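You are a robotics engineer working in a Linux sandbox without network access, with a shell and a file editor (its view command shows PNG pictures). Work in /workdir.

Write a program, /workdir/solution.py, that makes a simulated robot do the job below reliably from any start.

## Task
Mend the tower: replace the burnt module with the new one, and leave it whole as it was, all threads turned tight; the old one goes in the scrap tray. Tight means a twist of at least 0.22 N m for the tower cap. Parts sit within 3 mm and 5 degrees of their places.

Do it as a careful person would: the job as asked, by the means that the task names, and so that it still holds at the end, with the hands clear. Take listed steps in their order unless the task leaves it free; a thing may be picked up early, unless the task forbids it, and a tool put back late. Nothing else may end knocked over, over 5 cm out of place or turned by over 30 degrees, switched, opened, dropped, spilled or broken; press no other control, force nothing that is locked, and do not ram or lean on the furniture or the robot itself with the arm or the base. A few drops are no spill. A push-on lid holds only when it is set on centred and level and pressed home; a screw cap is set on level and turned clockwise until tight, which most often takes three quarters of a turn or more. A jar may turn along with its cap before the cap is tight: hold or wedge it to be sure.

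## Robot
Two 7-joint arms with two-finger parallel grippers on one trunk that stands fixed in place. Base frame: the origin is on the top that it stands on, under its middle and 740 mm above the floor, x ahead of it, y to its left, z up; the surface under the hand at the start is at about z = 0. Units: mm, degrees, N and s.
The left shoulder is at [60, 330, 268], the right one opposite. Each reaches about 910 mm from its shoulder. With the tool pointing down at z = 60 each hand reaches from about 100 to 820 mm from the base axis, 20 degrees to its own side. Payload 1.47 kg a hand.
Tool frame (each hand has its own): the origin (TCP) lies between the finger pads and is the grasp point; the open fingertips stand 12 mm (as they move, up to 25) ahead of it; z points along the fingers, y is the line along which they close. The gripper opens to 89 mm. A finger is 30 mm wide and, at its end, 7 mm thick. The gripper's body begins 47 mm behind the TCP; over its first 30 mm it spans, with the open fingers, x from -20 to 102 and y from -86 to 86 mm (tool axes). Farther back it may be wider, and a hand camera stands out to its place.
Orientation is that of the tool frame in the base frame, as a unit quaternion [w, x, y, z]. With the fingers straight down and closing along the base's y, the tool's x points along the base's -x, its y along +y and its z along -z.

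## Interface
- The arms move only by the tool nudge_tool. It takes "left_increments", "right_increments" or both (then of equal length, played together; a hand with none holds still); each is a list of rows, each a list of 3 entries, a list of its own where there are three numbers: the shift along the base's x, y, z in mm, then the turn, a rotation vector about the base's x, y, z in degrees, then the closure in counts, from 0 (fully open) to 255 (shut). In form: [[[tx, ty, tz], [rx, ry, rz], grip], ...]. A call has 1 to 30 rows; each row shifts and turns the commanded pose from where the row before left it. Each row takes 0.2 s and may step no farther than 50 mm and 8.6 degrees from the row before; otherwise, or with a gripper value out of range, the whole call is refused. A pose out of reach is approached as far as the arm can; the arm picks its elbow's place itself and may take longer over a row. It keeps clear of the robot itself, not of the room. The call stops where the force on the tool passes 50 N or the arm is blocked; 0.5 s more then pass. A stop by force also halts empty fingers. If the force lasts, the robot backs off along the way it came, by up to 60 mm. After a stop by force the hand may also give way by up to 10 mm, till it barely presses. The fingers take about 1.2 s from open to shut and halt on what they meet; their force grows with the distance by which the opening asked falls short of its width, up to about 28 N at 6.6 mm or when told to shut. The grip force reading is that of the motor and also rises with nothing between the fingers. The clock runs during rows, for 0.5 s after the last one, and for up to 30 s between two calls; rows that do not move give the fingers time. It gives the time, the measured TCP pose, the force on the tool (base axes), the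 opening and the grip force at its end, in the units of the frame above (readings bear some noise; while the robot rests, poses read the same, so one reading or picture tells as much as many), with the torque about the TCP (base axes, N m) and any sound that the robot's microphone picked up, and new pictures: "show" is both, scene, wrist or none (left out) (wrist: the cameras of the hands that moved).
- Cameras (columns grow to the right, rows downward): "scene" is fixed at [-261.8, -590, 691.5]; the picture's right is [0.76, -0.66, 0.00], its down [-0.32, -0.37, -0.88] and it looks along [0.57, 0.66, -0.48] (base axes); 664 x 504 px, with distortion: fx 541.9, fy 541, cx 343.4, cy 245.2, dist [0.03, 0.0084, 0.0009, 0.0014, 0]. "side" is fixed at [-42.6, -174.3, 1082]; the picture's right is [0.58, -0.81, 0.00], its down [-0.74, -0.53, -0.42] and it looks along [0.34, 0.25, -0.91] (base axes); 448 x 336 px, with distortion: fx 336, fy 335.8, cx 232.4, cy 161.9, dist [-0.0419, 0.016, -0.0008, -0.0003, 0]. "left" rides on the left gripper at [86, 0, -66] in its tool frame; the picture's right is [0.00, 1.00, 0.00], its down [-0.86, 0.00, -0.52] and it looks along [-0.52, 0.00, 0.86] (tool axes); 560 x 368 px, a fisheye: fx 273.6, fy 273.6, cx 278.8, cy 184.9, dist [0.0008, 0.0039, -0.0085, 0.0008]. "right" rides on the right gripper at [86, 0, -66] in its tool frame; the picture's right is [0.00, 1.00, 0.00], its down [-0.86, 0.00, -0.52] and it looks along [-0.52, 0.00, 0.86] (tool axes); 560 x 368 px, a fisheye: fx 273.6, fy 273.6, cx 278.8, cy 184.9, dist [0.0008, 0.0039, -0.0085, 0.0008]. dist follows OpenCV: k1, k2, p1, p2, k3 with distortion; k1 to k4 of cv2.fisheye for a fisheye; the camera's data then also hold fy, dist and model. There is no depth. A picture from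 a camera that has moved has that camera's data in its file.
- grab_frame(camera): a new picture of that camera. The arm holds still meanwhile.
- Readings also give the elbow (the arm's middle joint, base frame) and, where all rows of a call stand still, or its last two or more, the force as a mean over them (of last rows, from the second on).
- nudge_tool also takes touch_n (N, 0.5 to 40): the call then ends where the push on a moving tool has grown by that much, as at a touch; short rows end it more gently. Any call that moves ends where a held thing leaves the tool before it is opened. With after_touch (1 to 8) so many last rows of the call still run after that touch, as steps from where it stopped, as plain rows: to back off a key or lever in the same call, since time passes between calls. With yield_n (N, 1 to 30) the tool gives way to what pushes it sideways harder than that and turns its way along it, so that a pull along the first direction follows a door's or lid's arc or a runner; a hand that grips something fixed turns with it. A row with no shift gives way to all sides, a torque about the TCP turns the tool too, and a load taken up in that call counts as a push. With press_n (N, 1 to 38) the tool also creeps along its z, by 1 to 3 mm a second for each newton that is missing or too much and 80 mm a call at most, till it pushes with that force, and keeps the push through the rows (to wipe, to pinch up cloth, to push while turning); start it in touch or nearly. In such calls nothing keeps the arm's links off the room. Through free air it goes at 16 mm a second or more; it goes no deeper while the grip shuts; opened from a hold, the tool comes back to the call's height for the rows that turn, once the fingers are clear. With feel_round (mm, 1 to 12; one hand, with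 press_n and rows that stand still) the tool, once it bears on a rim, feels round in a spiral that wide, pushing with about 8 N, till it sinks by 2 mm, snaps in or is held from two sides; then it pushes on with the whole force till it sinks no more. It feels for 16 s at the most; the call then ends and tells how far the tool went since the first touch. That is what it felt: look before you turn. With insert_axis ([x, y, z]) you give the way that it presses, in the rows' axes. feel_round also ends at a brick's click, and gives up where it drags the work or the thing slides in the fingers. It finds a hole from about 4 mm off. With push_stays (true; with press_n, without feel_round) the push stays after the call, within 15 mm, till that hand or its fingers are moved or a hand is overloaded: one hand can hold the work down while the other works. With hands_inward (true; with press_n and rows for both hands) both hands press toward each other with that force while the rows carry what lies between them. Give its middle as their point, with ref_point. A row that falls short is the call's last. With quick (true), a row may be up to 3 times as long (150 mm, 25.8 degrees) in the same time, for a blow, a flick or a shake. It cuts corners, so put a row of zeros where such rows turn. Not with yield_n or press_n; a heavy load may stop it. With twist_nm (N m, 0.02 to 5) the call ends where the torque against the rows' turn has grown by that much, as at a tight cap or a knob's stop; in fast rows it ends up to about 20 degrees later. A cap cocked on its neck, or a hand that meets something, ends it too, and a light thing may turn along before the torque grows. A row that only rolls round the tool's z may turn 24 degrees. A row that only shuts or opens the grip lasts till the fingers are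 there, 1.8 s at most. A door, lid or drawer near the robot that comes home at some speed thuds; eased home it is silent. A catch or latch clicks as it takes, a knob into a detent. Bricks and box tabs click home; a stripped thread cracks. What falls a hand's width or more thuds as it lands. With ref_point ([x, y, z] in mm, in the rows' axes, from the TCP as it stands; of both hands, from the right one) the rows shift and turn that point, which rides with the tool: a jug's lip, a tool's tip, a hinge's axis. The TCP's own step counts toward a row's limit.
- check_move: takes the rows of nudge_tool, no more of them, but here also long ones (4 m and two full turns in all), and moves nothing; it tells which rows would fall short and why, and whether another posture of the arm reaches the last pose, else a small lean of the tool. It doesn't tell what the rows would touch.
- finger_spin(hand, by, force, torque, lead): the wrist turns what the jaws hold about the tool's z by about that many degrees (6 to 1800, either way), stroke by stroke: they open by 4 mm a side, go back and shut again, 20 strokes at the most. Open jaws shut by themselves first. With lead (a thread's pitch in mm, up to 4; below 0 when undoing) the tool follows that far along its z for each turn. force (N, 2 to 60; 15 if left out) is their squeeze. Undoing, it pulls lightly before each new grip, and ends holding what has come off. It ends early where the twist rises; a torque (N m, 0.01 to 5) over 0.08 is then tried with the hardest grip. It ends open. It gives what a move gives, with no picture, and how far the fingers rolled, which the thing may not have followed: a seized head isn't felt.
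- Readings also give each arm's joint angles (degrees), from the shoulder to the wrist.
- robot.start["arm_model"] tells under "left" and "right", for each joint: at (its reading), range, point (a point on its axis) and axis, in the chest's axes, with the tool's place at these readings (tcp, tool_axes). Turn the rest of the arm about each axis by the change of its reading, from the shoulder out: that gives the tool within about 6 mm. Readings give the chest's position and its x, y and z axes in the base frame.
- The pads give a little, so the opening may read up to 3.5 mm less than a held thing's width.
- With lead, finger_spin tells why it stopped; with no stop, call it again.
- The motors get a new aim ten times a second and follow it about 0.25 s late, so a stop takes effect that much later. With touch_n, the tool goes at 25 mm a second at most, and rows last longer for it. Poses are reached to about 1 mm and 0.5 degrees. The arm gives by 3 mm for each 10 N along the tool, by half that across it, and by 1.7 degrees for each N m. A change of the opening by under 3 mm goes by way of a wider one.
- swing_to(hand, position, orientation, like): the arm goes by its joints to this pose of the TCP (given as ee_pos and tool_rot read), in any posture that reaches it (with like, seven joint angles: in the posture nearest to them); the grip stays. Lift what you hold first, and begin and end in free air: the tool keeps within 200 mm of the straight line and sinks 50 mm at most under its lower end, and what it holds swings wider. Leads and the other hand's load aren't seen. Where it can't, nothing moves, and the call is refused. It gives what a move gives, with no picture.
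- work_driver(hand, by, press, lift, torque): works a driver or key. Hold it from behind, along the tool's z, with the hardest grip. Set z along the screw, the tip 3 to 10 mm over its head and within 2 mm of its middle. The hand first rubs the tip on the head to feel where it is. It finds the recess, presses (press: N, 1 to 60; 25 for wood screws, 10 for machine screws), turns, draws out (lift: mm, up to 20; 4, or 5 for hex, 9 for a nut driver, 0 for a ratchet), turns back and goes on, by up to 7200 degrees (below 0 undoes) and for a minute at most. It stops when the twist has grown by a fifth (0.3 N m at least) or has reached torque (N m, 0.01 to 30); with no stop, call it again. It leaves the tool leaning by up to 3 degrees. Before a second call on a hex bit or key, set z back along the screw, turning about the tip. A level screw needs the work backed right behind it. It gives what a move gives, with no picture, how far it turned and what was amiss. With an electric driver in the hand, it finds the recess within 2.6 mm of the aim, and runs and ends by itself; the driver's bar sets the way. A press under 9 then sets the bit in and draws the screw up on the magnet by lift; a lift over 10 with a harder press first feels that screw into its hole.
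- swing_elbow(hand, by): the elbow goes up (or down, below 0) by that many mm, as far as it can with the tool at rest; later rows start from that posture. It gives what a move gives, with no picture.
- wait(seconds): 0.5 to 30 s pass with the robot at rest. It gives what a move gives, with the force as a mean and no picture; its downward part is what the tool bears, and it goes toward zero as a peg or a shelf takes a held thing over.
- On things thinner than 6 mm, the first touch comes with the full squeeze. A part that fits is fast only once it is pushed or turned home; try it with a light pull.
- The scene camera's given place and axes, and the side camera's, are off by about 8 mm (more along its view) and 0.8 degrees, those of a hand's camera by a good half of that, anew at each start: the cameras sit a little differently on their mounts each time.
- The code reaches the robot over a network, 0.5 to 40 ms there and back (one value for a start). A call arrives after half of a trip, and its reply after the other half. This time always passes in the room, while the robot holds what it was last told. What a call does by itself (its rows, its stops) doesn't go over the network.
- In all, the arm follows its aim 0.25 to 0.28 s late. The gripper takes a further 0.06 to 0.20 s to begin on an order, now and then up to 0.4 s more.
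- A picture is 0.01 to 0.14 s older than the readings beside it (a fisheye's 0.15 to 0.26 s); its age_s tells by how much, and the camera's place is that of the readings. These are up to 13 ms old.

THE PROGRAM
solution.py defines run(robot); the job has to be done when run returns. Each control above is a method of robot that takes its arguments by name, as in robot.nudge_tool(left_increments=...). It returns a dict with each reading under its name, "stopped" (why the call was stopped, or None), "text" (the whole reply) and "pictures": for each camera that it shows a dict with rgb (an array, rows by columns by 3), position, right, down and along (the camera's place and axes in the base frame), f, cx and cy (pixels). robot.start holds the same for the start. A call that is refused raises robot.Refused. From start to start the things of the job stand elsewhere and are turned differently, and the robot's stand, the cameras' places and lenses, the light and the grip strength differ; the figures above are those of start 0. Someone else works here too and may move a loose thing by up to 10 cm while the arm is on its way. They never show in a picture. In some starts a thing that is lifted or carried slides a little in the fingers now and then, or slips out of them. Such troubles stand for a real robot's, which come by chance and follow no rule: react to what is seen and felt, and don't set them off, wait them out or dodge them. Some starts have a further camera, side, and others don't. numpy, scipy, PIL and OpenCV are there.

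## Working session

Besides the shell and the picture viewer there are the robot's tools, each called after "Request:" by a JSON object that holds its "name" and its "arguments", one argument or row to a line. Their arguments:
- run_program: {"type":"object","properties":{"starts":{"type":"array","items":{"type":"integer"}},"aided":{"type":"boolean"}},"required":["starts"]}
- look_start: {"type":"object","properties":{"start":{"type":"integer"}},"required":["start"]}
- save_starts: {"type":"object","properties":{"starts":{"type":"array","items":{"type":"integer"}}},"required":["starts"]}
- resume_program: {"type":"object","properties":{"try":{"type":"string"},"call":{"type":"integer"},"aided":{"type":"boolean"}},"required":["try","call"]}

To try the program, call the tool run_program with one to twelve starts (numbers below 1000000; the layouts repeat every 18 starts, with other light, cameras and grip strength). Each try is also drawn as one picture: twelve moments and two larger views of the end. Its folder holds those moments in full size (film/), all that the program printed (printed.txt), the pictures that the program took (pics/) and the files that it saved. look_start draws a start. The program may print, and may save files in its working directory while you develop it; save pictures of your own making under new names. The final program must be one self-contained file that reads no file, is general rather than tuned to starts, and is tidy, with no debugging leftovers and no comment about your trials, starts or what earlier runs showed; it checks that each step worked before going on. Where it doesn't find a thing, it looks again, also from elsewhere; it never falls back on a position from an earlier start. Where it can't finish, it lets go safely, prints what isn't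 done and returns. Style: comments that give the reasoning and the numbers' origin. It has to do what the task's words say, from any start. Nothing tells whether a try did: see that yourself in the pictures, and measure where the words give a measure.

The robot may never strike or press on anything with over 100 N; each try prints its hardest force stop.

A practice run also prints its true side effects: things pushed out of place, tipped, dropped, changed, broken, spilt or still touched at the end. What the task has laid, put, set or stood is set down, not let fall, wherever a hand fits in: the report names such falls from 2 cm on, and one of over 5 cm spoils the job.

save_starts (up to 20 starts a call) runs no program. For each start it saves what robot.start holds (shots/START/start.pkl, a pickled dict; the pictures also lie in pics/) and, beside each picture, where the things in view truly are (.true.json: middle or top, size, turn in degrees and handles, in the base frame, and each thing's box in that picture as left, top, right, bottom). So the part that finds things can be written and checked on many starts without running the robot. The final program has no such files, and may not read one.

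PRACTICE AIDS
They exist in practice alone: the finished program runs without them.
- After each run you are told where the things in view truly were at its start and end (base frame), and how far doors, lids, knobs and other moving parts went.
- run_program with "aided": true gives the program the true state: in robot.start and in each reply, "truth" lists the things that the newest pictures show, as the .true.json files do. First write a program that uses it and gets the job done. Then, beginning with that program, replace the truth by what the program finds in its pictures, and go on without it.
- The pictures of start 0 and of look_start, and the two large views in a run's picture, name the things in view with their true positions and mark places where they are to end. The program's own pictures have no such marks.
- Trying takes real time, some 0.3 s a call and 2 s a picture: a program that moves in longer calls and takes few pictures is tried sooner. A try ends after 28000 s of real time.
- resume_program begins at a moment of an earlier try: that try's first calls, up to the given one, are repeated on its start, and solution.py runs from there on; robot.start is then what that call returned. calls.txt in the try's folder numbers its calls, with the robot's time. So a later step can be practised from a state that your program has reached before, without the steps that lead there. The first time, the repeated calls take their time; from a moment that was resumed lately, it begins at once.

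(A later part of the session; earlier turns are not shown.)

```bash
cd /workdir && cat src/g_job.py
```

```text
# ------------------------------------------------------------------------------ the job

TIGHT = 0.38         # well over the 0.22 N m asked, and short of where the fingers slip (0.55)
TIGHT_ENOUGH = 0.30  # for fingers that slip sooner: the 0.22 and the readings' noise
CAP_LOOSE = THREAD_TURNS * THREAD_PITCH  # how high over its seat the cap rests before it bites
STROKE_STEP = 30.0  # degrees between the poses at which a turning stroke is checked for room


@dataclass
class Grip:
    """How a part sits in a hand: its foot and axis in the tool frame."""
    part: Part
    foot: np.ndarray
    axis: np.ndarray
    slid: bool = False  # then it is not known well enough to go over the rod
    patience: int = 2   # how often to plan anew before carrying it any way but level

    @classmethod
    def planned(cls, part, lean, tilt=0):
        """The grip of a hand with some lean on a part that rests with some tilt."""
        # Shut on a part, the fingertips reach 23 mm below the TCP, a leaning one's corner 27.5.
        # They must stay above the part's foot, and an upright palm above the rod.
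        rise, ahead = 28.5, lean / 8
        if not lean and not tilt:
            rise = np.clip(PALM_STOP + 4 - part.seat, 26.0, 36.0)
        if tilt == 90:
            ahead = -rise if lean else -part.height / 2
        to_tool = hand_axes(0.0, lean).T
        return cls(part, to_tool @ [ahead, 0, part.rest(tilt) - rise],
                   to_tool @ turn([0, tilt, 0]) @ UP)

    @property
    def lean(self):
        """The hand's lean that would hold the part upright."""
        return (np.degrees(np.arctan2(-self.axis[0], -self.axis[2])) + 100) % 360 - 100

    @property
    def tilt(self):
        """The least tilt that the part can be set down with; it settles from 15 degrees off."""
        return int(np.clip(90 * np.ceil((self.lean - MOST_LEAN - 15) / 90), 0, 180))

    def hand_axes(self, heading, tilt):
        return hand_axes(heading, min(self.lean - tilt, MOST_LEAN))

    @property
    def balls(self):
        half = self.part.height / 2
        return np.array([[*(self.foot + half * self.axis), np.hypot(RADIUS, half)]])


class Job(Scout):
    """Moves the parts about."""
    tight = False  # whether the cap has been screwed home

    # -------------------------------------------------------------------------- planning

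    def station(self, arm, grip, place, feet, costs=0.0, tilt=0, heading=None):
        """How an arm can go straight down with a grip till the foot is at one of some points."""
        part = grip.part
        if place == "rod" and part is self.cap:
            return self.stroke_station(arm, grip) if abs(grip.lean) < 5 else None
        if place == "rod" and grip.lean < LEAN - 6 and feet[0][2] + grip.foot[2] < PALM_STOP:
            return None
        headings = np.arange(0, 360, 10.0 if len(feet) == 1 else 30.0)
        if heading is not None:
            headings = np.array([heading])
        orientations = np.tile(grip.hand_axes(headings, tilt), (len(feet), 1, 1))
        lowest = np.repeat(feet, len(headings), 0) - orientations @ grip.foot
        depth = ROD_TOP + 35 - feet[0][2] if place == "rod" else 65
        lifts = np.linspace(depth, 0, 2 + int(depth / 35))[:, None] * UP
        return self.pilot.plan(
            arm, lowest[:, None] + lifts, np.repeat(orientations[:, None], len(lifts), 1),
            np.repeat(np.broadcast_to(costs, len(feet)), len(headings)),
            ignored=(part, "rod") if place == "rod" else (part,))

    def stroke_station(self, arm, grip):
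        """Down onto the cap and clockwise from there, for as long a stroke as there is room."""
        headings, stations = np.arange(0, 360, 10.0), []
        for sweep in (240, 180, 120, 90, 60):
            turns = np.r_[0, np.arange(0, sweep + 1, STROKE_STEP), sweep]
            heights = np.r_[ROD_TOP + 35, np.full(len(turns) - 2, self.cap.seat), ROD_TOP + 35]
            positions = self.room.tower + (heights + grip.foot[2])[:, None] * UP
            orientations = np.stack([hand_axes(headings - turned) for turned in turns], 1)
            stations.append(self.pilot.plan(arm, np.tile(positions, (len(headings), 1, 1)),
                                            orientations, 180 / sweep, ignored=("rod",)))
            if stations[-1] and stations[-1].cost < 5:
                break
        return cheapest(stations)

    def free_spots(self, near, count):
        """Places of bare table with room round them, the best first, and what each costs."""
        room = self.room
        cells = FLOOR[::10, ::10].reshape(-1, 3)
        spaces = [ndimage.distance_transform_edt(room.bare)[::10, ::10].ravel() * CELL,
                  box_distance(cells - room.tray, room.tray_yaw)]
        spaces += [flat_distance(cells, middle) - radius for middle, radius, _ in room.posts(())]
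        space = np.min(spaces, axis=0)
        costs = (flat_distance(cells, near) / 200 + np.maximum(80 - space, 0) / 20
                 + np.maximum(200 - room.inland(cells), 0) / 150)
        # Near its base an arm is cramped, a leaning hand needs room behind the new module, and
        # the red module would be hard to see if it slipped into the red tray.
        shy = [(arm.shoulder, 220) for arm in self.arms] + [(self.new.foot, 160), (room.tray, 200)]
        costs += sum(np.maximum(radius - flat_distance(cells, point), 0) / 60 for point, radius in shy)
        best = [i for i in np.argsort(costs) if space[i] > RADIUS + 15][:count]
        if not best:
            raise Trouble("there is no free place on the table")
        return cells[best], costs[best]

    def destination(self, arm, grip, goal):
        """A station that puts a part upright at its goal, or None."""
        room = self.room
        if grip.tilt:
            return None
        if goal == "rod":
            return self.station(arm, grip, goal, [at_height(room.tower, grip.part.seat)])
        if goal == "tray":  # the middle, or 20 mm from it
            offsets = np.vstack([np.zeros(3), 20 * toward(room.tray_yaw + np.arange(0, 360, 90.0))])
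            return self.station(arm, grip, goal, room.tray + TRAY_FLOOR * UP + offsets,
                                [0, 1, 1, 1, 1])
        return self.station(arm, grip, goal, *self.free_spots(grip.part.foot, 16))

    def ways(self, part, tilt):
        """The arms and grips that a part can be taken with, the arm at work first.

        A fallen part is taken leaning far back: leaning forward then rights it by 90 degrees.
        """
        return [(arm, Grip.planned(part, lean, tilt))
                for arm in (self.arm, self.pilot.other(self.arm))
                for lean in ((LEAN - 90, 0) if tilt else (0, LEAN))]

    def choose_arm(self):
        """Begin with the arm that has the least trouble with the hardest places."""
        def trouble(arm):
            low = Grip.planned(self.new, LEAN)
            stations = [self.destination(arm, Grip.planned(self.cap, 0), "rod"),
                        self.destination(arm, low, "rod"), self.destination(arm, low, "tray"),
                        self.station(arm, low, "table", [self.new.foot])]
            dbg('arm', arm.side, [s and round(s.cost, 1) for s in stations])
            return sum(min(station.cost, worst) if station else worst
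                       for station, worst in zip(stations, (30, 30, 7, 7)))
        self.arm = min(self.arms, key=trouble)

    def handover(self, grip, goal):
        """Where to set a part down so that another grip, or the other hand, can take it on."""
        part, tilt, stations = grip.part, grip.tilt, []
        ways = self.ways(part, tilt)
        onward = [(arm, after) for arm, after in ways
                  if after.tilt < tilt or self.destination(arm, after, goal)]
        spots, costs = self.free_spots(part.foot, 60)
        for index in (*range(6), *range(6, len(spots), 4))[:len(spots)]:
            feet = [spots[index] + part.rest(tilt) * UP]
            there = cheapest([self.station(*way, "table", feet, costs[index], tilt)
                              for way in (onward or ways)[:3]])
            if there:
                stations.append(self.station(self.arm, grip, "table", feet, there.cost, tilt,
                                             there.heading if tilt == 90 else None))
                if stations[-1] and stations[-1].cost < 8:
                    break
        return cheapest(stations)

    # -------------------------------------------------------------------------- handling

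    def persist(self, step, *arguments):
        """Run a step; after a setback free the hands and try afresh, another way if there is one."""
        for _ in range(15):
            try:
                return step(*arguments)
            except Retry as setback:
                print(f"Trying again: {setback}.")
                self.pilot.shunned += filter(None, [self.pilot.latest])
                self.free_hands()
        raise Trouble("fifteen attempts at one step failed")

    def free_hands(self):
        with suppress(Retry):
            if self.arm.grip:
                self.check_hold()
        for arm in self.arms:
            if not arm.grip and arm.closure == SHUT:
                arm.set_fingers(AJAR)
            arm.rise()
            if not arm.grip:
                arm.set_fingers(OPEN)

    def give_up(self):
        """Leave nothing in a hand: set it on a free place, or failing that, where the hand is."""
        with suppress(Trouble):
            if self.arm.grip:
                self.persist(self.bring, self.arm.grip.part, "table")
        if self.arm.grip:
            self.arm.lower(self.arm.position[2])
            self.arm.grip = None
        self.free_hands()

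    def bring(self, part, goal):
        """Get a part from wherever it is to the "table", the "tray" or its seat on the "rod"."""
        for _ in range(12):
            if part.place == "lost":
                self.find_again(part)
            if part.place == "hand":
                self.put(goal)
            elif part.place != goal or goal == "rod" and not self.seated(part):
                self.take(part, goal)
            else:
                return
        raise Retry(f"the {part.name} has been moved about without getting there")

    def seated(self, part):
        return self.tight if part is self.cap else part.foot[2] <= part.seat

    def take(self, part, goal):
        """Pick a part up, if possible in a way that also serves to put it where it is to go."""
        options, heading = [], azimuth_of(part.axis) if part.tilt == 90 else None
        for arm, grip in self.ways(part, part.tilt):
            station = self.station(arm, grip, part.place, [part.foot], 0, part.tilt, heading)
            if station:
                onward = self.destination(arm, grip, goal)
                options.append((station.cost + (onward.cost if onward else 12) + grip.lean / LEAN
                                + 2 * (arm is not self.arm), station, grip))
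                dbg('way', part.name, arm.side, grip.lean, station.cost, onward and onward.cost)
                if options[-1][0] < 9:  # good enough
                    break
        if not options:
            self.explore(part.foot)  # it may be only unseen space that is in the way
            raise Retry(f"no hand can get at the {part.name}")
        _, station, grip = min(options, key=lambda option: option[0])
        arm = self.arm = station.arm
        if arm.mount is None:
            self.calibrate(part)
            return
        self.pilot.arrive(station)
        if part is self.cap and part.place == "rod":
            self.unscrew(station, grip)
        else:
            self.grasp(station.orientations[0], grip)
        self.check_hold()
        stopped = arm.rise()
        self.check_hold()
        if stopped:
            raise Retry(f"the {part.name} caught as it was lifted")

    def grasp(self, orientation, grip):
        arm, part = self.arm, grip.part
        loose = part.place != "rod"
        if loose and self.refresh(part) > 10:
            raise Retry(f"the {part.name} has moved")
        foot, axis = part.foot, part.axis  # a picture from above places it best
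        target = foot - orientation @ grip.foot
        arm.settle(at_height(target, arm.clear_height - 15), orientation, 1.5)
        if arm.lower(arm.position[2] - target[2]):
            raise Retry(f"the hand met something on its way down to the {part.name}")
        if loose and self.refresh(part) > 5:
            raise Retry(f"the {part.name} has moved")
        arm.settle(target, orientation, 0.5)
        # The pads centre the part and stand it along themselves; the rest stays as it was.
        grip.foot = (foot - arm.position) @ arm.orientation * [1, 0, 1]
        grip.axis = unit(axis @ arm.orientation * [1, 0, 1])
        arm.set_fingers(SHUT)
        arm.grip, part.place = grip, "hand"

    def put(self, goal):
        """Carry the held part to its goal, or to a place on the table from which it can go on."""
        grip, room = self.arm.grip, self.room
        self.has_slid(self.arm.view())
        station = None if goal == "rod" and grip.slid else self.destination(self.arm, grip, goal)
        if station is None:
            station, goal = self.handover(grip, goal), "table"
        if station is None:
            raise Retry(f"there is no place in reach for the {grip.part.name}")
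        foot = station.positions[-1] + station.orientations[-1] @ grip.foot
        self.pilot.arrive(station)
        view = self.arm.view()
        if self.has_slid(view):  # the plan no longer fits
            return
        if goal == "tray":
            score, middle, _ = spot_tray(view)
            dbg('tray', score, middle, room.tray)
            if score < 0.3 or flat_distance(middle, room.tray) > 15:
                self.find_tray()
                if flat_distance(foot, room.tray) > 22:
                    return
                self.pilot.arrive(station)
        orientation = grip.hand_axes(station.heading, grip.tilt)
        if goal != "rod":
            self.set_down(foot, orientation)
        elif grip.part is self.cap:
            self.screw_on(station, orientation)
        else:
            self.slide_on(orientation)

    def set_down(self, foot, orientation):
        arm, part = self.arm, self.arm.grip.part
        arm.settle(foot + 50 * UP - orientation @ arm.grip.foot, orientation, 2.0)
        touched = arm.lower(self.check_hold() - foot[2], beyond=11, touch=4)
        dbg('set down', part.name, self.check_hold(), arm.read('ft_force'))
        if self.check_hold() > foot[2] + 11 or not touched:
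            self.room.bare &= flat_distance(FLOOR, foot) > 10
            raise Retry(f"the {part.name} did not come to rest at the height expected")
        self.note_part(part, part.foot, turn(arm.grip.tilt * orientation[:, 1]) @ UP)
        arm.grip = None
        self.free_hands()
        self.refresh(part)

    def find_rod(self, orientation, depth):
        """Lower the held part over the rod's tip till its foot is down to a height.

        The bore leaves about 1 mm of play; with a greater error the hand feels for it.
        """
        arm, part = self.arm, self.arm.grip.part
        arm.settle(at_height(self.room.tower, ROD_TOP + 3) - orientation @ arm.grip.foot, orientation)
        dbg(self.check_hold(), 'over rod', part.foot - self.room.tower)
        arm.lower(0, beyond=self.check_hold() - depth + 6, touch=4)
        dbg(self.check_hold(), 'on rod', part.foot - self.room.tower, arm.read('ft_force'))
        for _ in range(2):
            if self.check_hold() > depth:
                arm.play([np.zeros(6)] * 2, press_n=6, feel_round=5, insert_axis=[0, 0, -1])
                dbg(self.check_hold(), 'felt', part.foot - self.room.tower, self.rig.reading['text'][-300:])
        if self.check_hold() > depth:
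            arm.grip.slid = True  # so it is set down and taken anew
            raise Retry(f"the {part.name} did not go over the rod")

    def slide_on(self, orientation):
        arm, part = self.arm, self.arm.grip.part
        self.find_rod(orientation, 113)  # a bore that is off catches at 127 or, less so, at 118
        line = arm.position
        for _ in range(6):
            arm.lower(self.check_hold() - part.seat, beyond=6, touch=5)
            dbg(self.check_hold(), 'slide', part.foot - self.room.tower, arm.read('ft_force'), self.rig.reading['stopped'])
            if self.check_hold() < part.seat + 2:
                break
            arm.go(at_height(line, arm.position[2] + 2))  # it binds: ease it and go on
        if self.check_hold() > part.seat + 8:
            arm.grip.slid = True
            raise Retry(f"the {part.name} does not slide down the rod")
        self.leave_on_rod(part)

    def leave_on_rod(self, part):
        """Let go and see how high the part sits, before the hand moves and its errors change."""
        self.arm.set_fingers(OPEN)
        self.arm.grip, part.place = None, "lost"
        self.spot_on_rod(self.arm.view(), part)
        self.arm.rise()

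    # -------------------------------------------------------------------------- the thread

    def regrip_cap(self, orientation, back):
        """Let go of the cap, turn back, and take it again, centred."""
        arm, cap = self.arm, self.cap
        arm.set_fingers(AJAR)
        arm.roll(back)
        arm.settle(cap.foot + Grip.planned(cap, 0).foot[2] * UP, orientation, 0.7)
        arm.set_fingers(SHUT)
        if not arm.holds_part():
            cap.place = "lost"
            raise Retry("the cap is not in the fingers")

    def unscrew(self, station, grip):
        """Turn the cap anticlockwise stroke by stroke, till a light pull lifts it."""
        arm, cap, sweep = self.arm, self.cap, STROKE_STEP * (len(station.positions) - 3)
        self.tight = False
        if arm.lower(arm.position[2] - cap.foot[2] - grip.foot[2]):
            raise Retry("the hand met something on its way down to the cap")
        total, turned, free = 0.0, sweep, cap.seat + CAP_LOOSE + 0.1
        while total < 360 * (THREAD_TURNS + 3):
            self.regrip_cap(station.orientations[-1], -turned)
            turned = arm.roll(sweep, THREAD_PITCH)
            total += max(turned, 15)
            cap.foot[2] = min(cap.foot[2] + turned / 360 * THREAD_PITCH, free)
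            dbg('undo', turned, cap.foot[2], arm.position, arm.read('ft_force'), arm.posture)
            if cap.foot[2] >= free and not arm.go(arm.position + 14 * UP, pace=1.5, touch_n=8):
                arm.grip, cap.place = grip, "hand"
                return
        raise Trouble("the cap does not come off")

    def screw_on(self, station, orientation):
        """Set the cap on its thread and turn it clockwise, stroke by stroke, till it is tight."""
        arm, cap, sweep = self.arm, self.cap, STROKE_STEP * (len(station.positions) - 3)
        idle = arm.twist(4)
        self.find_rod(orientation, cap.seat + CAP_LOOSE + 2)
        arm.grip, cap.place, cap.axis = None, "rod", UP
        cap.foot = at_height(self.room.tower, cap.seat + CAP_LOOSE)
        total = turned = 0.0
        snug = False
        while total < 360 * (THREAD_TURNS + 2) and not self.tight:
            if total:
                self.regrip_cap(station.orientations[0], turned)
            if snug:
                turned = self.tighten(idle)
            else:
                turned = arm.roll(-sweep, THREAD_PITCH, twist_nm=0.15)
            snug = self.rig.reading["stopped"] or arm.twist() - idle > 0.15
            total += max(turned, 5)
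            cap.foot[2] = max(cap.seat + CAP_LOOSE - total / 360 * THREAD_PITCH, cap.seat)
            dbg('do up', turned, total, arm.twist() - idle, arm.position, arm.read('ft_force'), self.rig.reading['stopped'])
        self.leave_on_rod(cap)
        # A cap that binds early, or stands high, is cocked; it comes off again for a fresh start.
        self.tight &= total > 360 * (THREAD_TURNS - 1) and cap.foot[2] < cap.seat + 2

    def tighten(self, idle):
        """Turn the snug cap on in small steps till it is tight; tells how far the hand turned.

        The twist grows by 0.016 N m a degree. A clamped hand trembles, so single readings fall
        short; but none can be higher than what the thread resists with. Two high ones are proof.
        """
        turned, twists = 0.0, [0.0, 0.0]
        while turned < 55 and len(twists) < 15 and sorted(twists)[-2] < TIGHT:
            turned += self.arm.roll(-5)
            twists.append(self.arm.twist() - idle)
        dbg('twists', np.array(twists[2:]))
        self.tight = sorted(twists)[-2] > TIGHT_ENOUGH
        return turned

    def inspect(self):
        """Step back, which clears the hands, and see that all is still where it belongs."""
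        self.bring(self.burnt, "tray")
        self.look(self.burnt.centre)
        self.refresh(self.burnt)
        self.bring(self.burnt, "tray")
        shape = stack_shape(self.on_rod())
        self.search("whole tower", lambda view: spot_tower(view, shape), near=self.room.tower)


def run(robot):
    job = Job(robot)
    steps = [("find the tower, the new module and the scrap tray", job.survey),
             ("choose an arm", job.choose_arm),
             ("unscrew the cap", job.bring, job.cap, "table"),
             ("take off the red module", job.bring, job.red, "table"),
             ("take off the orange module", job.bring, job.orange, "table"),
             ("put the burnt module in the scrap tray", job.bring, job.burnt, "tray"),
             ("fit the new module", job.bring, job.new, "rod"),
             ("put the orange module back", job.bring, job.orange, "rod"),
             ("put the red module back", job.bring, job.red, "rod"),
             ("screw the cap on tight", job.bring, job.cap, "rod"),
             ("look the finished work over", job.inspect)]
    for index, (_, *step) in enumerate(steps):
        try:
            dbg('==', steps[index][0])
            job.persist(*step)
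        except Trouble as trouble:
            job.give_up()
            print(f"Stopped: {trouble}. Not done: {'; '.join(name for name, *_ in steps[index:])}.")
            return
    print("The tower is mended.")
```

```bash
cd /workdir && cat src/a_head.py src/b_see.py
```

```text
"""Mend the signal tower: swap its burnt module for the new one.

The tower is a foot screwed to the table, a rod, three modules that slide on the rod (from
below: green, orange, red) and a cap on the rod's thread. The burnt module is the green one,
so everything comes off, waits on the table and goes back on in the leaflet's order.

Units are mm, degrees, N and N m, in the base frame. The file has four layers: seeing
(pictures to poses), the room (what is in the way), the arms (postures and moves), the job.
"""
from contextlib import suppress
from dataclasses import dataclass

import cv2
import numpy as np
from scipy import ndimage
from scipy.optimize import least_squares
from scipy.spatial.transform import Rotation

UP, LEVEL = np.eye(3)[2], np.eye(3)[:2]
NO_AXES, NO_BALLS = np.zeros((0, 3)), np.zeros((0, 4))
OTHER, TABLE, DARK, GREEN, ORANGE, RED = range(6)  # what a pixel can show

# Sizes of the parts, as measured in close pictures and by touch.
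RADIUS = 25.0                                      # modules and cap alike
MODULE_STEP = 32.0                                 # foot to shoulder; the spigot adds 5
MODULE_HEIGHT, CAP_HEIGHT = 37.0, 21.0
LOWEST_SEAT = 22.0
ROD_TOP = 132.0
PLATE_RADIUS, PLATE_HEIGHT = 64.0, 6.0             # to the corners of the 90 mm foot plate
TRAY_SIZE, TRAY_FLOOR = np.array([140.0, 110.0, 30.0]), 4.0
THREAD_PITCH, THREAD_TURNS = 1.0, 4.0

# An upright hand's palm meets the rod's tip with the TCP at z = 86. To hold the lowest module
# the hand leans by 32 degrees, camera down: the rod then passes beside the gripper's body.
# Beyond 38 degrees the camera would come too near the table.
PALM_STOP, LEAN, MOST_LEAN = 86.0, 32.0, 38.0

# The map of the table top covers all that the arms can reach.
CELL = 5.0
FLOOR = np.stack(np.meshgrid(np.arange(-500, 1000, CELL), np.arange(-1000, 1000, CELL), [0.0],
                             indexing="ij"), -1)[:, :, 0]


class Trouble(Exception):
    """A step failed in a way that the job cannot go on from."""


class Retry(Exception):
    """A step failed, but after a fresh look it can be planned and tried again."""


def unit(v):
    return v / np.maximum(np.linalg.norm(v, axis=-1, keepdims=True), 1e-9)


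def turn(vector):
    """The rotation matrix of a rotation vector in degrees."""
    return Rotation.from_rotvec(vector, degrees=True).as_matrix()


def turn_between(start, end):
    """The rotation vector, in degrees and base axes, that takes one orientation to another."""
    return Rotation.from_matrix(end @ np.swapaxes(start, -1, -2)).as_rotvec(degrees=True)


def angle(a, b):
    return float(np.degrees(np.arccos(np.clip(np.dot(a, b), -1, 1))))


def frame(axis):
    """Some orientation whose z is the given axis."""
    x = unit(np.cross([0, 1, 0] if abs(axis[1]) < 0.9 else [1, 0, 0], axis))
    return np.column_stack([x, np.cross(axis, x), axis])


def at_height(point, z):
    return np.array([point[0], point[1], z], float)


def flat_distance(a, b):
    return np.linalg.norm(np.asarray(a)[..., :2] - np.asarray(b)[..., :2], axis=-1)


def toward(azimuth):
    a = np.radians(azimuth)
    return np.stack([np.cos(a), np.sin(a), np.zeros_like(a)], -1)


def azimuth_of(v):
    return float(np.degrees(np.arctan2(v[1], v[0])))


# ------------------------------------------------------------------------------ seeing

def label_pixels(rgb):
    """Sort a picture's pixels by colour, whatever the camera's cast and exposure."""
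    smooth = cv2.GaussianBlur(rgb, (0, 0), 0.7)
    high, low = smooth.max(2), smooth.min(2)
    # The robot, the wall and the paper are white, so the pale pixels tell the cast.
    pale = smooth[(low > 0.8 * high) & (high > 130) & (high < 250)]
    if len(pale) > 300:
        white = np.median(pale, 0)
        smooth = smooth * (white.mean() / white)
    hue, sat, value = cv2.split(cv2.cvtColor(smooth, cv2.COLOR_RGB2HSV))
    labels = np.full(hue.shape, OTHER, np.uint8)
    blue = (hue > 195) & (hue < 224) & (sat > 0.18)
    light = np.median(value[blue]) if blue.sum() > 1000 else 140.0  # the table tells the exposure
    labels[value < 0.95 * light] = DARK
    labels[blue & (value * sat > 0.13 * light)] = TABLE
    vivid = value * sat > 0.13 * light
    labels[vivid & (hue > 95) & (hue < 172) & (sat > 0.3)] = GREEN
    labels[vivid & (hue > 18) & (hue < 50) & (sat > 0.4)] = ORANGE
    labels[vivid & ((hue > 335) | (hue < 13)) & (sat > 0.38)] = RED
    return labels


class View:
    """One picture with its camera: from points to pixels and back."""

    def __init__(self, picture):
        self.rgb = np.asarray(picture["rgb"], np.float32)
        self.labels = label_pixels(self.rgb)
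        self.focal = np.array([picture["f"], picture.get("fy", picture["f"])], float)
        self.middle = np.array([picture["cx"], picture["cy"]], float)
        self.fisheye = picture.get("model") == "fisheye"
        self.dist = np.asarray(picture.get("dist", np.zeros(5)), float)
        axes = np.column_stack([picture["right"], picture["down"], picture["along"]])
        self.given = np.array(picture["position"], float), Rotation.from_matrix(axes).as_matrix()
        self.position, self.axes = self.given

    def remount(self, mount):
        """Correct the given pose by a shift and a turn in the camera's own axes."""
        position, axes = self.given
        self.position, self.axes = position + axes @ mount[:3], axes @ turn(mount[3:])

    def project(self, points):
        """Pixels of points; those behind the camera or far out of view land at -1e4."""
        x, y, z = np.moveaxis((points - self.position) @ self.axes, -1, 0)
        off_axis = np.hypot(x, y) + 1e-9
        k = self.dist
        if self.fisheye:
            theta = np.arctan2(off_axis, z)
            t = theta * theta
            scale = theta * (1 + t * (k[0] + t * (k[1] + t * (k[2] + t * k[3])))) / off_axis
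            u, v, valid = x * scale, y * scale, theta < 1.04  # the lens's dark rim begins at 60 deg
        else:
            valid = z > 0.8 * off_axis
            x, y = x / np.maximum(z, 1.0), y / np.maximum(z, 1.0)
            t = x * x + y * y
            scale = 1 + t * (k[0] + t * (k[1] + t * k[4]))
            u = x * scale + 2 * k[2] * x * y + k[3] * (t + 2 * x * x)
            v = y * scale + k[2] * (t + 2 * y * y) + 2 * k[3] * x * y
        return np.where(valid[..., None], np.stack([u, v], -1) * self.focal + self.middle, -1e4)

    def rays(self, pixels):
        """Unit directions through pixels."""
        plain = ((np.asarray(pixels, float) - self.middle) / self.focal).reshape(-1, 1, 2)
        undistort = cv2.fisheye.undistortPoints if self.fisheye else cv2.undistortPoints
        plain = undistort(plain, np.eye(3), self.dist)[:, 0]
        return unit(np.column_stack([plain, np.ones(len(plain))])) @ self.axes.T

    def on_level(self, pixels, z):
        """Where the rays through pixels reach a height; NaN for those that do not go down."""
        rays = self.rays(pixels)
        fall = np.where(rays[:, 2] < -0.05, rays[:, 2], np.nan)
        return self.position + rays * ((z - self.position[2]) / fall)[:, None]

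    def read(self, image, pixels, outside):
        """The values of a picture-sized array at pixels."""
        u, v = np.moveaxis(np.rint(pixels).astype(int), -1, 0)
        inside = (u >= 0) & (v >= 0) & (u < image.shape[1]) & (v < image.shape[0])
        return np.where(inside, image[v * inside, u * inside], outside)

    def labels_at(self, points):
        return self.read(self.labels, self.project(points), OTHER)

    def shows(self, points):
        return self.read(np.ones(self.labels.shape, bool), self.project(points), False)

    def scale_at(self, point):
        """Pixels per mm at a point."""
        return self.focal[0] / np.linalg.norm(point - self.position)

    def blobs(self, label, least):
        """The pixel lists of the patches of one colour."""
        mask = cv2.morphologyEx(np.uint8(self.labels == label), cv2.MORPH_CLOSE, np.ones((3, 3)))
        count, index, stats, _ = cv2.connectedComponentsWithStats(mask)
        return [np.argwhere(index == i)[:, ::-1] for i in range(1, count) if stats[i, 4] >= least]


# A shape is a stack of cylinders on one axis: (from height, to height, radius, colour).
def module_shape(colour):
    return [(0.0, 6.0, RADIUS, DARK), (6.0, MODULE_STEP, RADIUS, colour),
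            (MODULE_STEP, MODULE_HEIGHT, 17.5, DARK)]


CAP_SHAPE = [(0.0, 17.5, RADIUS - 0.6, DARK), (17.5, CAP_HEIGHT, 21.5, DARK)]  # ribbed, bevelled


@dataclass(eq=False)
class Part:
    """A module or the cap, and where it was last known to be."""
    name: str
    colour: int
    seat: float                # height of its foot in the finished tower
    place: str = "lost"        # or "rod", "table", "tray", "hand"
    foot: np.ndarray = None    # the middle of its underside
    axis: np.ndarray = None    # from there toward its top

    @property
    def shape(self):
        return CAP_SHAPE if self.colour == DARK else module_shape(self.colour)

    @property
    def height(self):
        return self.shape[-1][1]

    @property
    def centre(self):
        return self.foot + self.axis * self.height / 2

    @property
    def tilt(self):
        """0 if it stands upright, 90 if it lies on its side, 180 if it is upside down."""
        return 90 * round(angle(self.axis, UP) / 90)

    @property
    def top(self):
        return self.centre[2] + (RADIUS if self.tilt == 90 else self.height / 2)

    def rest(self, tilt):
        """How high its foot is over what it rests on."""
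        return {0: 0.0, 90: RADIUS, 180: self.height}[tilt]


def stack_shape(parts):
    """The shape of parts in their seats, from the table up."""
    return [(low + part.seat, high + part.seat, radius, colour)
            for part in parts for low, high, radius, colour in part.shape]


def cast(shape, foot, axis, origin, rays):
    """The colour that each ray meets first on a shape, OTHER where it misses."""
    basis = frame(axis)
    o, d = (origin - foot) @ basis, rays @ basis
    rise = np.where(np.abs(d[:, 2]) < 1e-9, 1e-9, d[:, 2])
    a, b = (d[:, :2] ** 2).sum(1) + 1e-12, d[:, :2] @ o[:2]
    nearest, colours = np.full(len(rays), np.inf), np.full(len(rays), OTHER)
    for low, high, radius, colour in shape:
        square = b * b - a * (o[:2] @ o[:2] - radius ** 2)
        root = np.sqrt(np.maximum(square, 0))
        ends = (low - o[2]) / rise, (high - o[2]) / rise
        enter = np.maximum((-b - root) / a, np.minimum(*ends))
        leave = np.minimum((-b + root) / a, np.maximum(*ends))
        hit = (square > 0) & (enter < leave) & (enter > 0) & (enter < nearest)
        nearest[hit], colours[hit] = enter[hit], colour
    return colours


def outline(view, shape, foot, axis, colours):
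    """Where the wanted colours of a shape end in a view: points, outward normals, colours."""
    basis = frame(axis)
    eye = (view.position - foot) @ basis
    ring = toward(np.arange(0, 360, 6.0))
    points, tangents = [], []
    for low, high, radius, _ in shape:
        for z in (low, high):
            points.append(radius * ring + z * UP)
            tangents.append(np.cross(UP, ring))
        if np.hypot(*eye[:2]) > radius:
            grazing = np.degrees(np.arccos(radius / np.hypot(*eye[:2])))
            heights = np.arange(low + 1, high, 2.0)[:, None] * UP
            for side in (-grazing, grazing):
                points.append(radius * toward(azimuth_of(eye) + side) + heights)
                tangents.append(np.tile(UP, (len(heights), 1)))
    points, tangents = foot + np.vstack(points) @ basis.T, np.vstack(tangents) @ basis.T
    # A point lies on a border if rays 0.12 mm to either side of it meet different colours.
    across = 0.12 * unit(np.cross(tangents, points - view.position))
    one, other = (cast(shape, foot, axis, view.position, points + s - view.position)
                  for s in (across, -across))
    colour = np.maximum(one, other)
    outward = np.where((one > other)[:, None], -across, across)
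    keep = (one != other) & np.isin(colour, colours) & view.shows(points)
    points, pixels = points[keep], view.project(points[keep])
    along = unit(view.project(points + 0.1 * tangents[keep]) - pixels)
    normals = along[:, ::-1] * [1, -1]
    sign = np.sign(((view.project(points + outward[keep]) - pixels) * normals).sum(1))
    return points, normals * sign[:, None], colour[keep]


def match_edges(view, shape, foot, axis, colours, reach):
    """Pair outline points with the real borders within reach pixels of them.

    Gives the points, their normals, the borders' pixels and the share of points paired.
    """
    points, normals, colour = outline(view, shape, foot, axis, colours)
    if not len(points):
        return points, normals, normals, 0.0
    pixels, rows = view.project(points), np.arange(len(points))
    steps = np.arange(-reach - 3, reach + 4)
    inside = view.read(view.labels, pixels[:, None] + steps[:, None] * normals[:, None], OTHER)
    inside = (inside == colour[:, None]).astype(float)
    drop = ndimage.correlate1d(inside, [0.5, 1, 1, -1, -1, -0.5], axis=1, mode="nearest")
    best = np.argmax(drop - 0.8 * np.abs(steps) / reach, axis=1)
    border = pixels + (steps[best] - 0.5)[:, None] * normals
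    # Labels bleed by a pixel or so. The true border is where the colour is half changed,
    # which the area under the blend from the inner to the outer colour tells.
    for _ in range(3):
        line = np.float32(border[:, None] + np.linspace(-2, 2, 9)[:, None] * normals[:, None])
        profile = cv2.remap(view.rgb, line[..., 0], line[..., 1], cv2.INTER_LINEAR)
        contrast = profile[:, 0] - profile[:, -1]
        blend = np.einsum("nsc,nc->ns", profile - profile[:, -1:], contrast)
        blend = np.clip(blend / ((contrast ** 2).sum(1, keepdims=True) + 1), 0, 1)
        border = border + (0.5 * blend.sum(1) - 2.25)[:, None] * normals
    keep = (drop[rows, best] >= 2) & (np.linalg.norm(contrast, axis=1) > 15)
    return points[keep], normals[keep], border[keep], keep.mean()


def soften(errors, scale):
    """Residuals whose squares grow only slowly beyond scale, so that stray edges count little."""
    return np.sign(errors) * scale * np.sqrt(np.log1p((errors / scale) ** 2))


def edge_errors(view, match, reach, points=None):
    """How many pixels the paired outline points, maybe moved since, lie off their borders."""
    seen, normals, borders, _ = match
    offsets = view.project(seen if points is None else points) - borders
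    return soften((offsets * normals).sum(1), max(reach / 5, 0.5))


def fit_pose(views, shape, foot, axis, colours, shifts, tilts=NO_AXES, doubt=10.0):
    """Shift and tilt a shape, along and about the given axes, till it lies on the real borders.

    doubt is how many mm the guess may be off. Gives the foot and the axis.
    """
    freedom = len(shifts)
    for distance in (doubt, doubt / 2, doubt / 4, 1, 1):
        centre = foot + axis * shape[-1][1] / 2
        reaches = [max(3, int(distance * view.scale_at(centre))) for view in views]
        matches = [match_edges(v, shape, foot, axis, colours, r) for v, r in zip(views, reaches)]

        def moved(points, x):
            return centre + x[:freedom] @ shifts + (points - centre) @ turn(x[freedom:] @ tilts).T

        def errors(x):  # the last term holds still what the pictures do not tell
            return np.concatenate([edge_errors(v, m, r, moved(m[0], x))
                                   for v, m, r in zip(views, matches, reaches)] + [0.3 * x])

        best = least_squares(errors, np.zeros(freedom + len(tilts)), max_nfev=15).x
        foot, axis = moved(foot, best), turn(best[freedom:] @ tilts) @ axis
    return foot, axis


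def outline_share(view, shape, foot, axis, colours):
    """The share of a shape's outline that has a real border within a pixel."""
    points, normals, borders, share = match_edges(view, shape, foot, axis, colours, 3)
    offsets = ((view.project(points) - borders) * normals).sum(1)
    return share and share * np.mean(np.abs(offsets) < 1)


def fit_mount(views, shape, foot, axis, colours):
    """Find together how a hand's camera sits on its mount and where a shape stands.

    The mount's error turns with the hand and the shape does not, so views from several sides
    tell the two apart. The weak pull toward zero matches the stated 4 mm and 0.4 degrees.
    """
    mount = np.zeros(6)
    for reach in (20, 12, 7, 4, 3, 3):
        matches = [match_edges(view, shape, foot, axis, colours, reach) for view in views]

        def errors(x):
            for view in views:
                view.remount(x[:6])
            return np.concatenate([edge_errors(v, m, reach, m[0] + x[6:] @ LEVEL)
                                   for v, m in zip(views, matches)] + [x[:3] / 4, x[3:6] / 0.4])

        best = least_squares(errors, np.r_[mount, 0, 0], max_nfev=20).x
        errors(best)
        mount, foot = best[:6], foot + best[6:] @ LEVEL
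    return mount, foot, np.mean([match[3] for match in matches])


def likeness(view, shape, foot, axis, colour):
    """How well, 0 to 1, the picture round a shape's band of one colour agrees with the shape."""
    bands = [band for band in shape if band[3] == colour]
    centre = foot + axis * (bands[0][0] + bands[-1][1]) / 2
    disc = np.mgrid[-36:37:2, -36:37:2].reshape(2, -1).T
    points = centre + disc[np.hypot(*disc.T) < 36] @ frame(unit(centre - view.position)).T[:2]
    expected, seen = cast(shape, foot, axis, view.position, points - view.position), view.labels_at(points)
    right = np.sum((expected == colour) & (seen == colour))
    wrong = np.sum((expected != colour) & (seen == colour) | (expected != OTHER) & (seen == TABLE))
    veiled = np.sum((expected == colour) & (seen != colour))  # by glare, soot or a mirrored thing
    paper = np.sum((expected == OTHER) & (seen == OTHER))     # white all round means a drawing
    return right / max(right + wrong + veiled / 4 + paper / 2, 1)


def table_around(view, point, radius):
    """The share of bare table on a ring. It tells real things from the leaflet's drawings."""
    ring = at_height(point, 0) + radius * toward(np.arange(0, 360, 10.0))
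    return np.mean(view.labels_at(ring) == TABLE)


def patches(view, colour, z):
    """Where patches of a colour, and of about a part's size, would be at a height."""
    for blob in view.blobs(colour, 12):
        point = view.on_level([blob.mean(0)], z)[0]
        if np.all(np.abs(point) < 1000) and 120 < len(blob) / view.scale_at(point) ** 2 < 3500:
            yield point


def best_of(finds):
    """The find with the highest score; finds are tuples of score, place and attitude."""
    return max(finds, key=lambda find: find[0], default=(0.0, None, None))


def fit_resting(views, part, point, axis):
    """Score, foot and axis of a part that rests about over a point, with about that axis."""
    height = RADIUS if abs(axis[2]) < 0.5 else part.height / 2
    foot = point + height * UP - axis * part.height / 2
    foot, axis = fit_pose(views, part.shape, foot, axis, (part.colour, DARK), LEVEL,
                          UP[None] if height == RADIUS else NO_AXES)
    return np.mean([likeness(v, part.shape, foot, axis, part.colour) for v in views]), foot, axis


def spot_tower(view, shape):
    """The best score, from 0 to 1, and place for the whole tower in a view."""
    colours, found = (GREEN, ORANGE, RED), []
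    for point in patches(view, ORANGE, 73):
        # The patch lies on the near side, about 19 mm short of the axis.
        foot = at_height(point, 0) + 19 * unit(at_height(point - view.position, 0))
        if table_around(view, foot, PLATE_RADIUS + 15) > 0.25:
            foot = fit_pose([view], shape, foot, UP, colours, LEVEL)[0]
            score = np.median([likeness(view, shape, foot, UP, colour) for colour in colours])
            found.append((score, foot, UP))
    return best_of(found)


def spot_tray(view):
    """The best score, middle and turn for the tray: 1 is red all over, below 0 is table.

    A cell lies under the tray if both the floor and the rim's height there look red. What
    hides the tray is neither red nor table, and so does not count.
    """
    low, high = (view.labels_at(FLOOR + z * UP) for z in (2, TRAY_SIZE[2] - 2))
    evidence = np.float32((low == RED) & (high == RED)) - ((low == TABLE) | (high == TABLE))
    cells, yaws = np.moveaxis(np.mgrid[-20:21, -20:21], 0, -1) * CELL, np.arange(0, 180, 6.0)
    boxes = [np.clip(0.5 - box_distance(cells, yaw) / CELL, 0, 1) for yaw in yaws]
    scores = np.array([cv2.filter2D(evidence, -1, box / box.sum()) for box in boxes])
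    best = np.unravel_index(np.argmax(scores), scores.shape)
    return scores[best], FLOOR[best[1:]], yaws[best[0]]


def box_distance(offsets, yaw):
    """Level distance from the tray's outline, below zero inside it."""
    beyond = np.abs(offsets[..., :2] @ turn(yaw * UP)[:2, :2]) - TRAY_SIZE[:2] / 2
    return np.linalg.norm(np.maximum(beyond, 0), axis=-1) + np.minimum(beyond.max(-1), 0)
```

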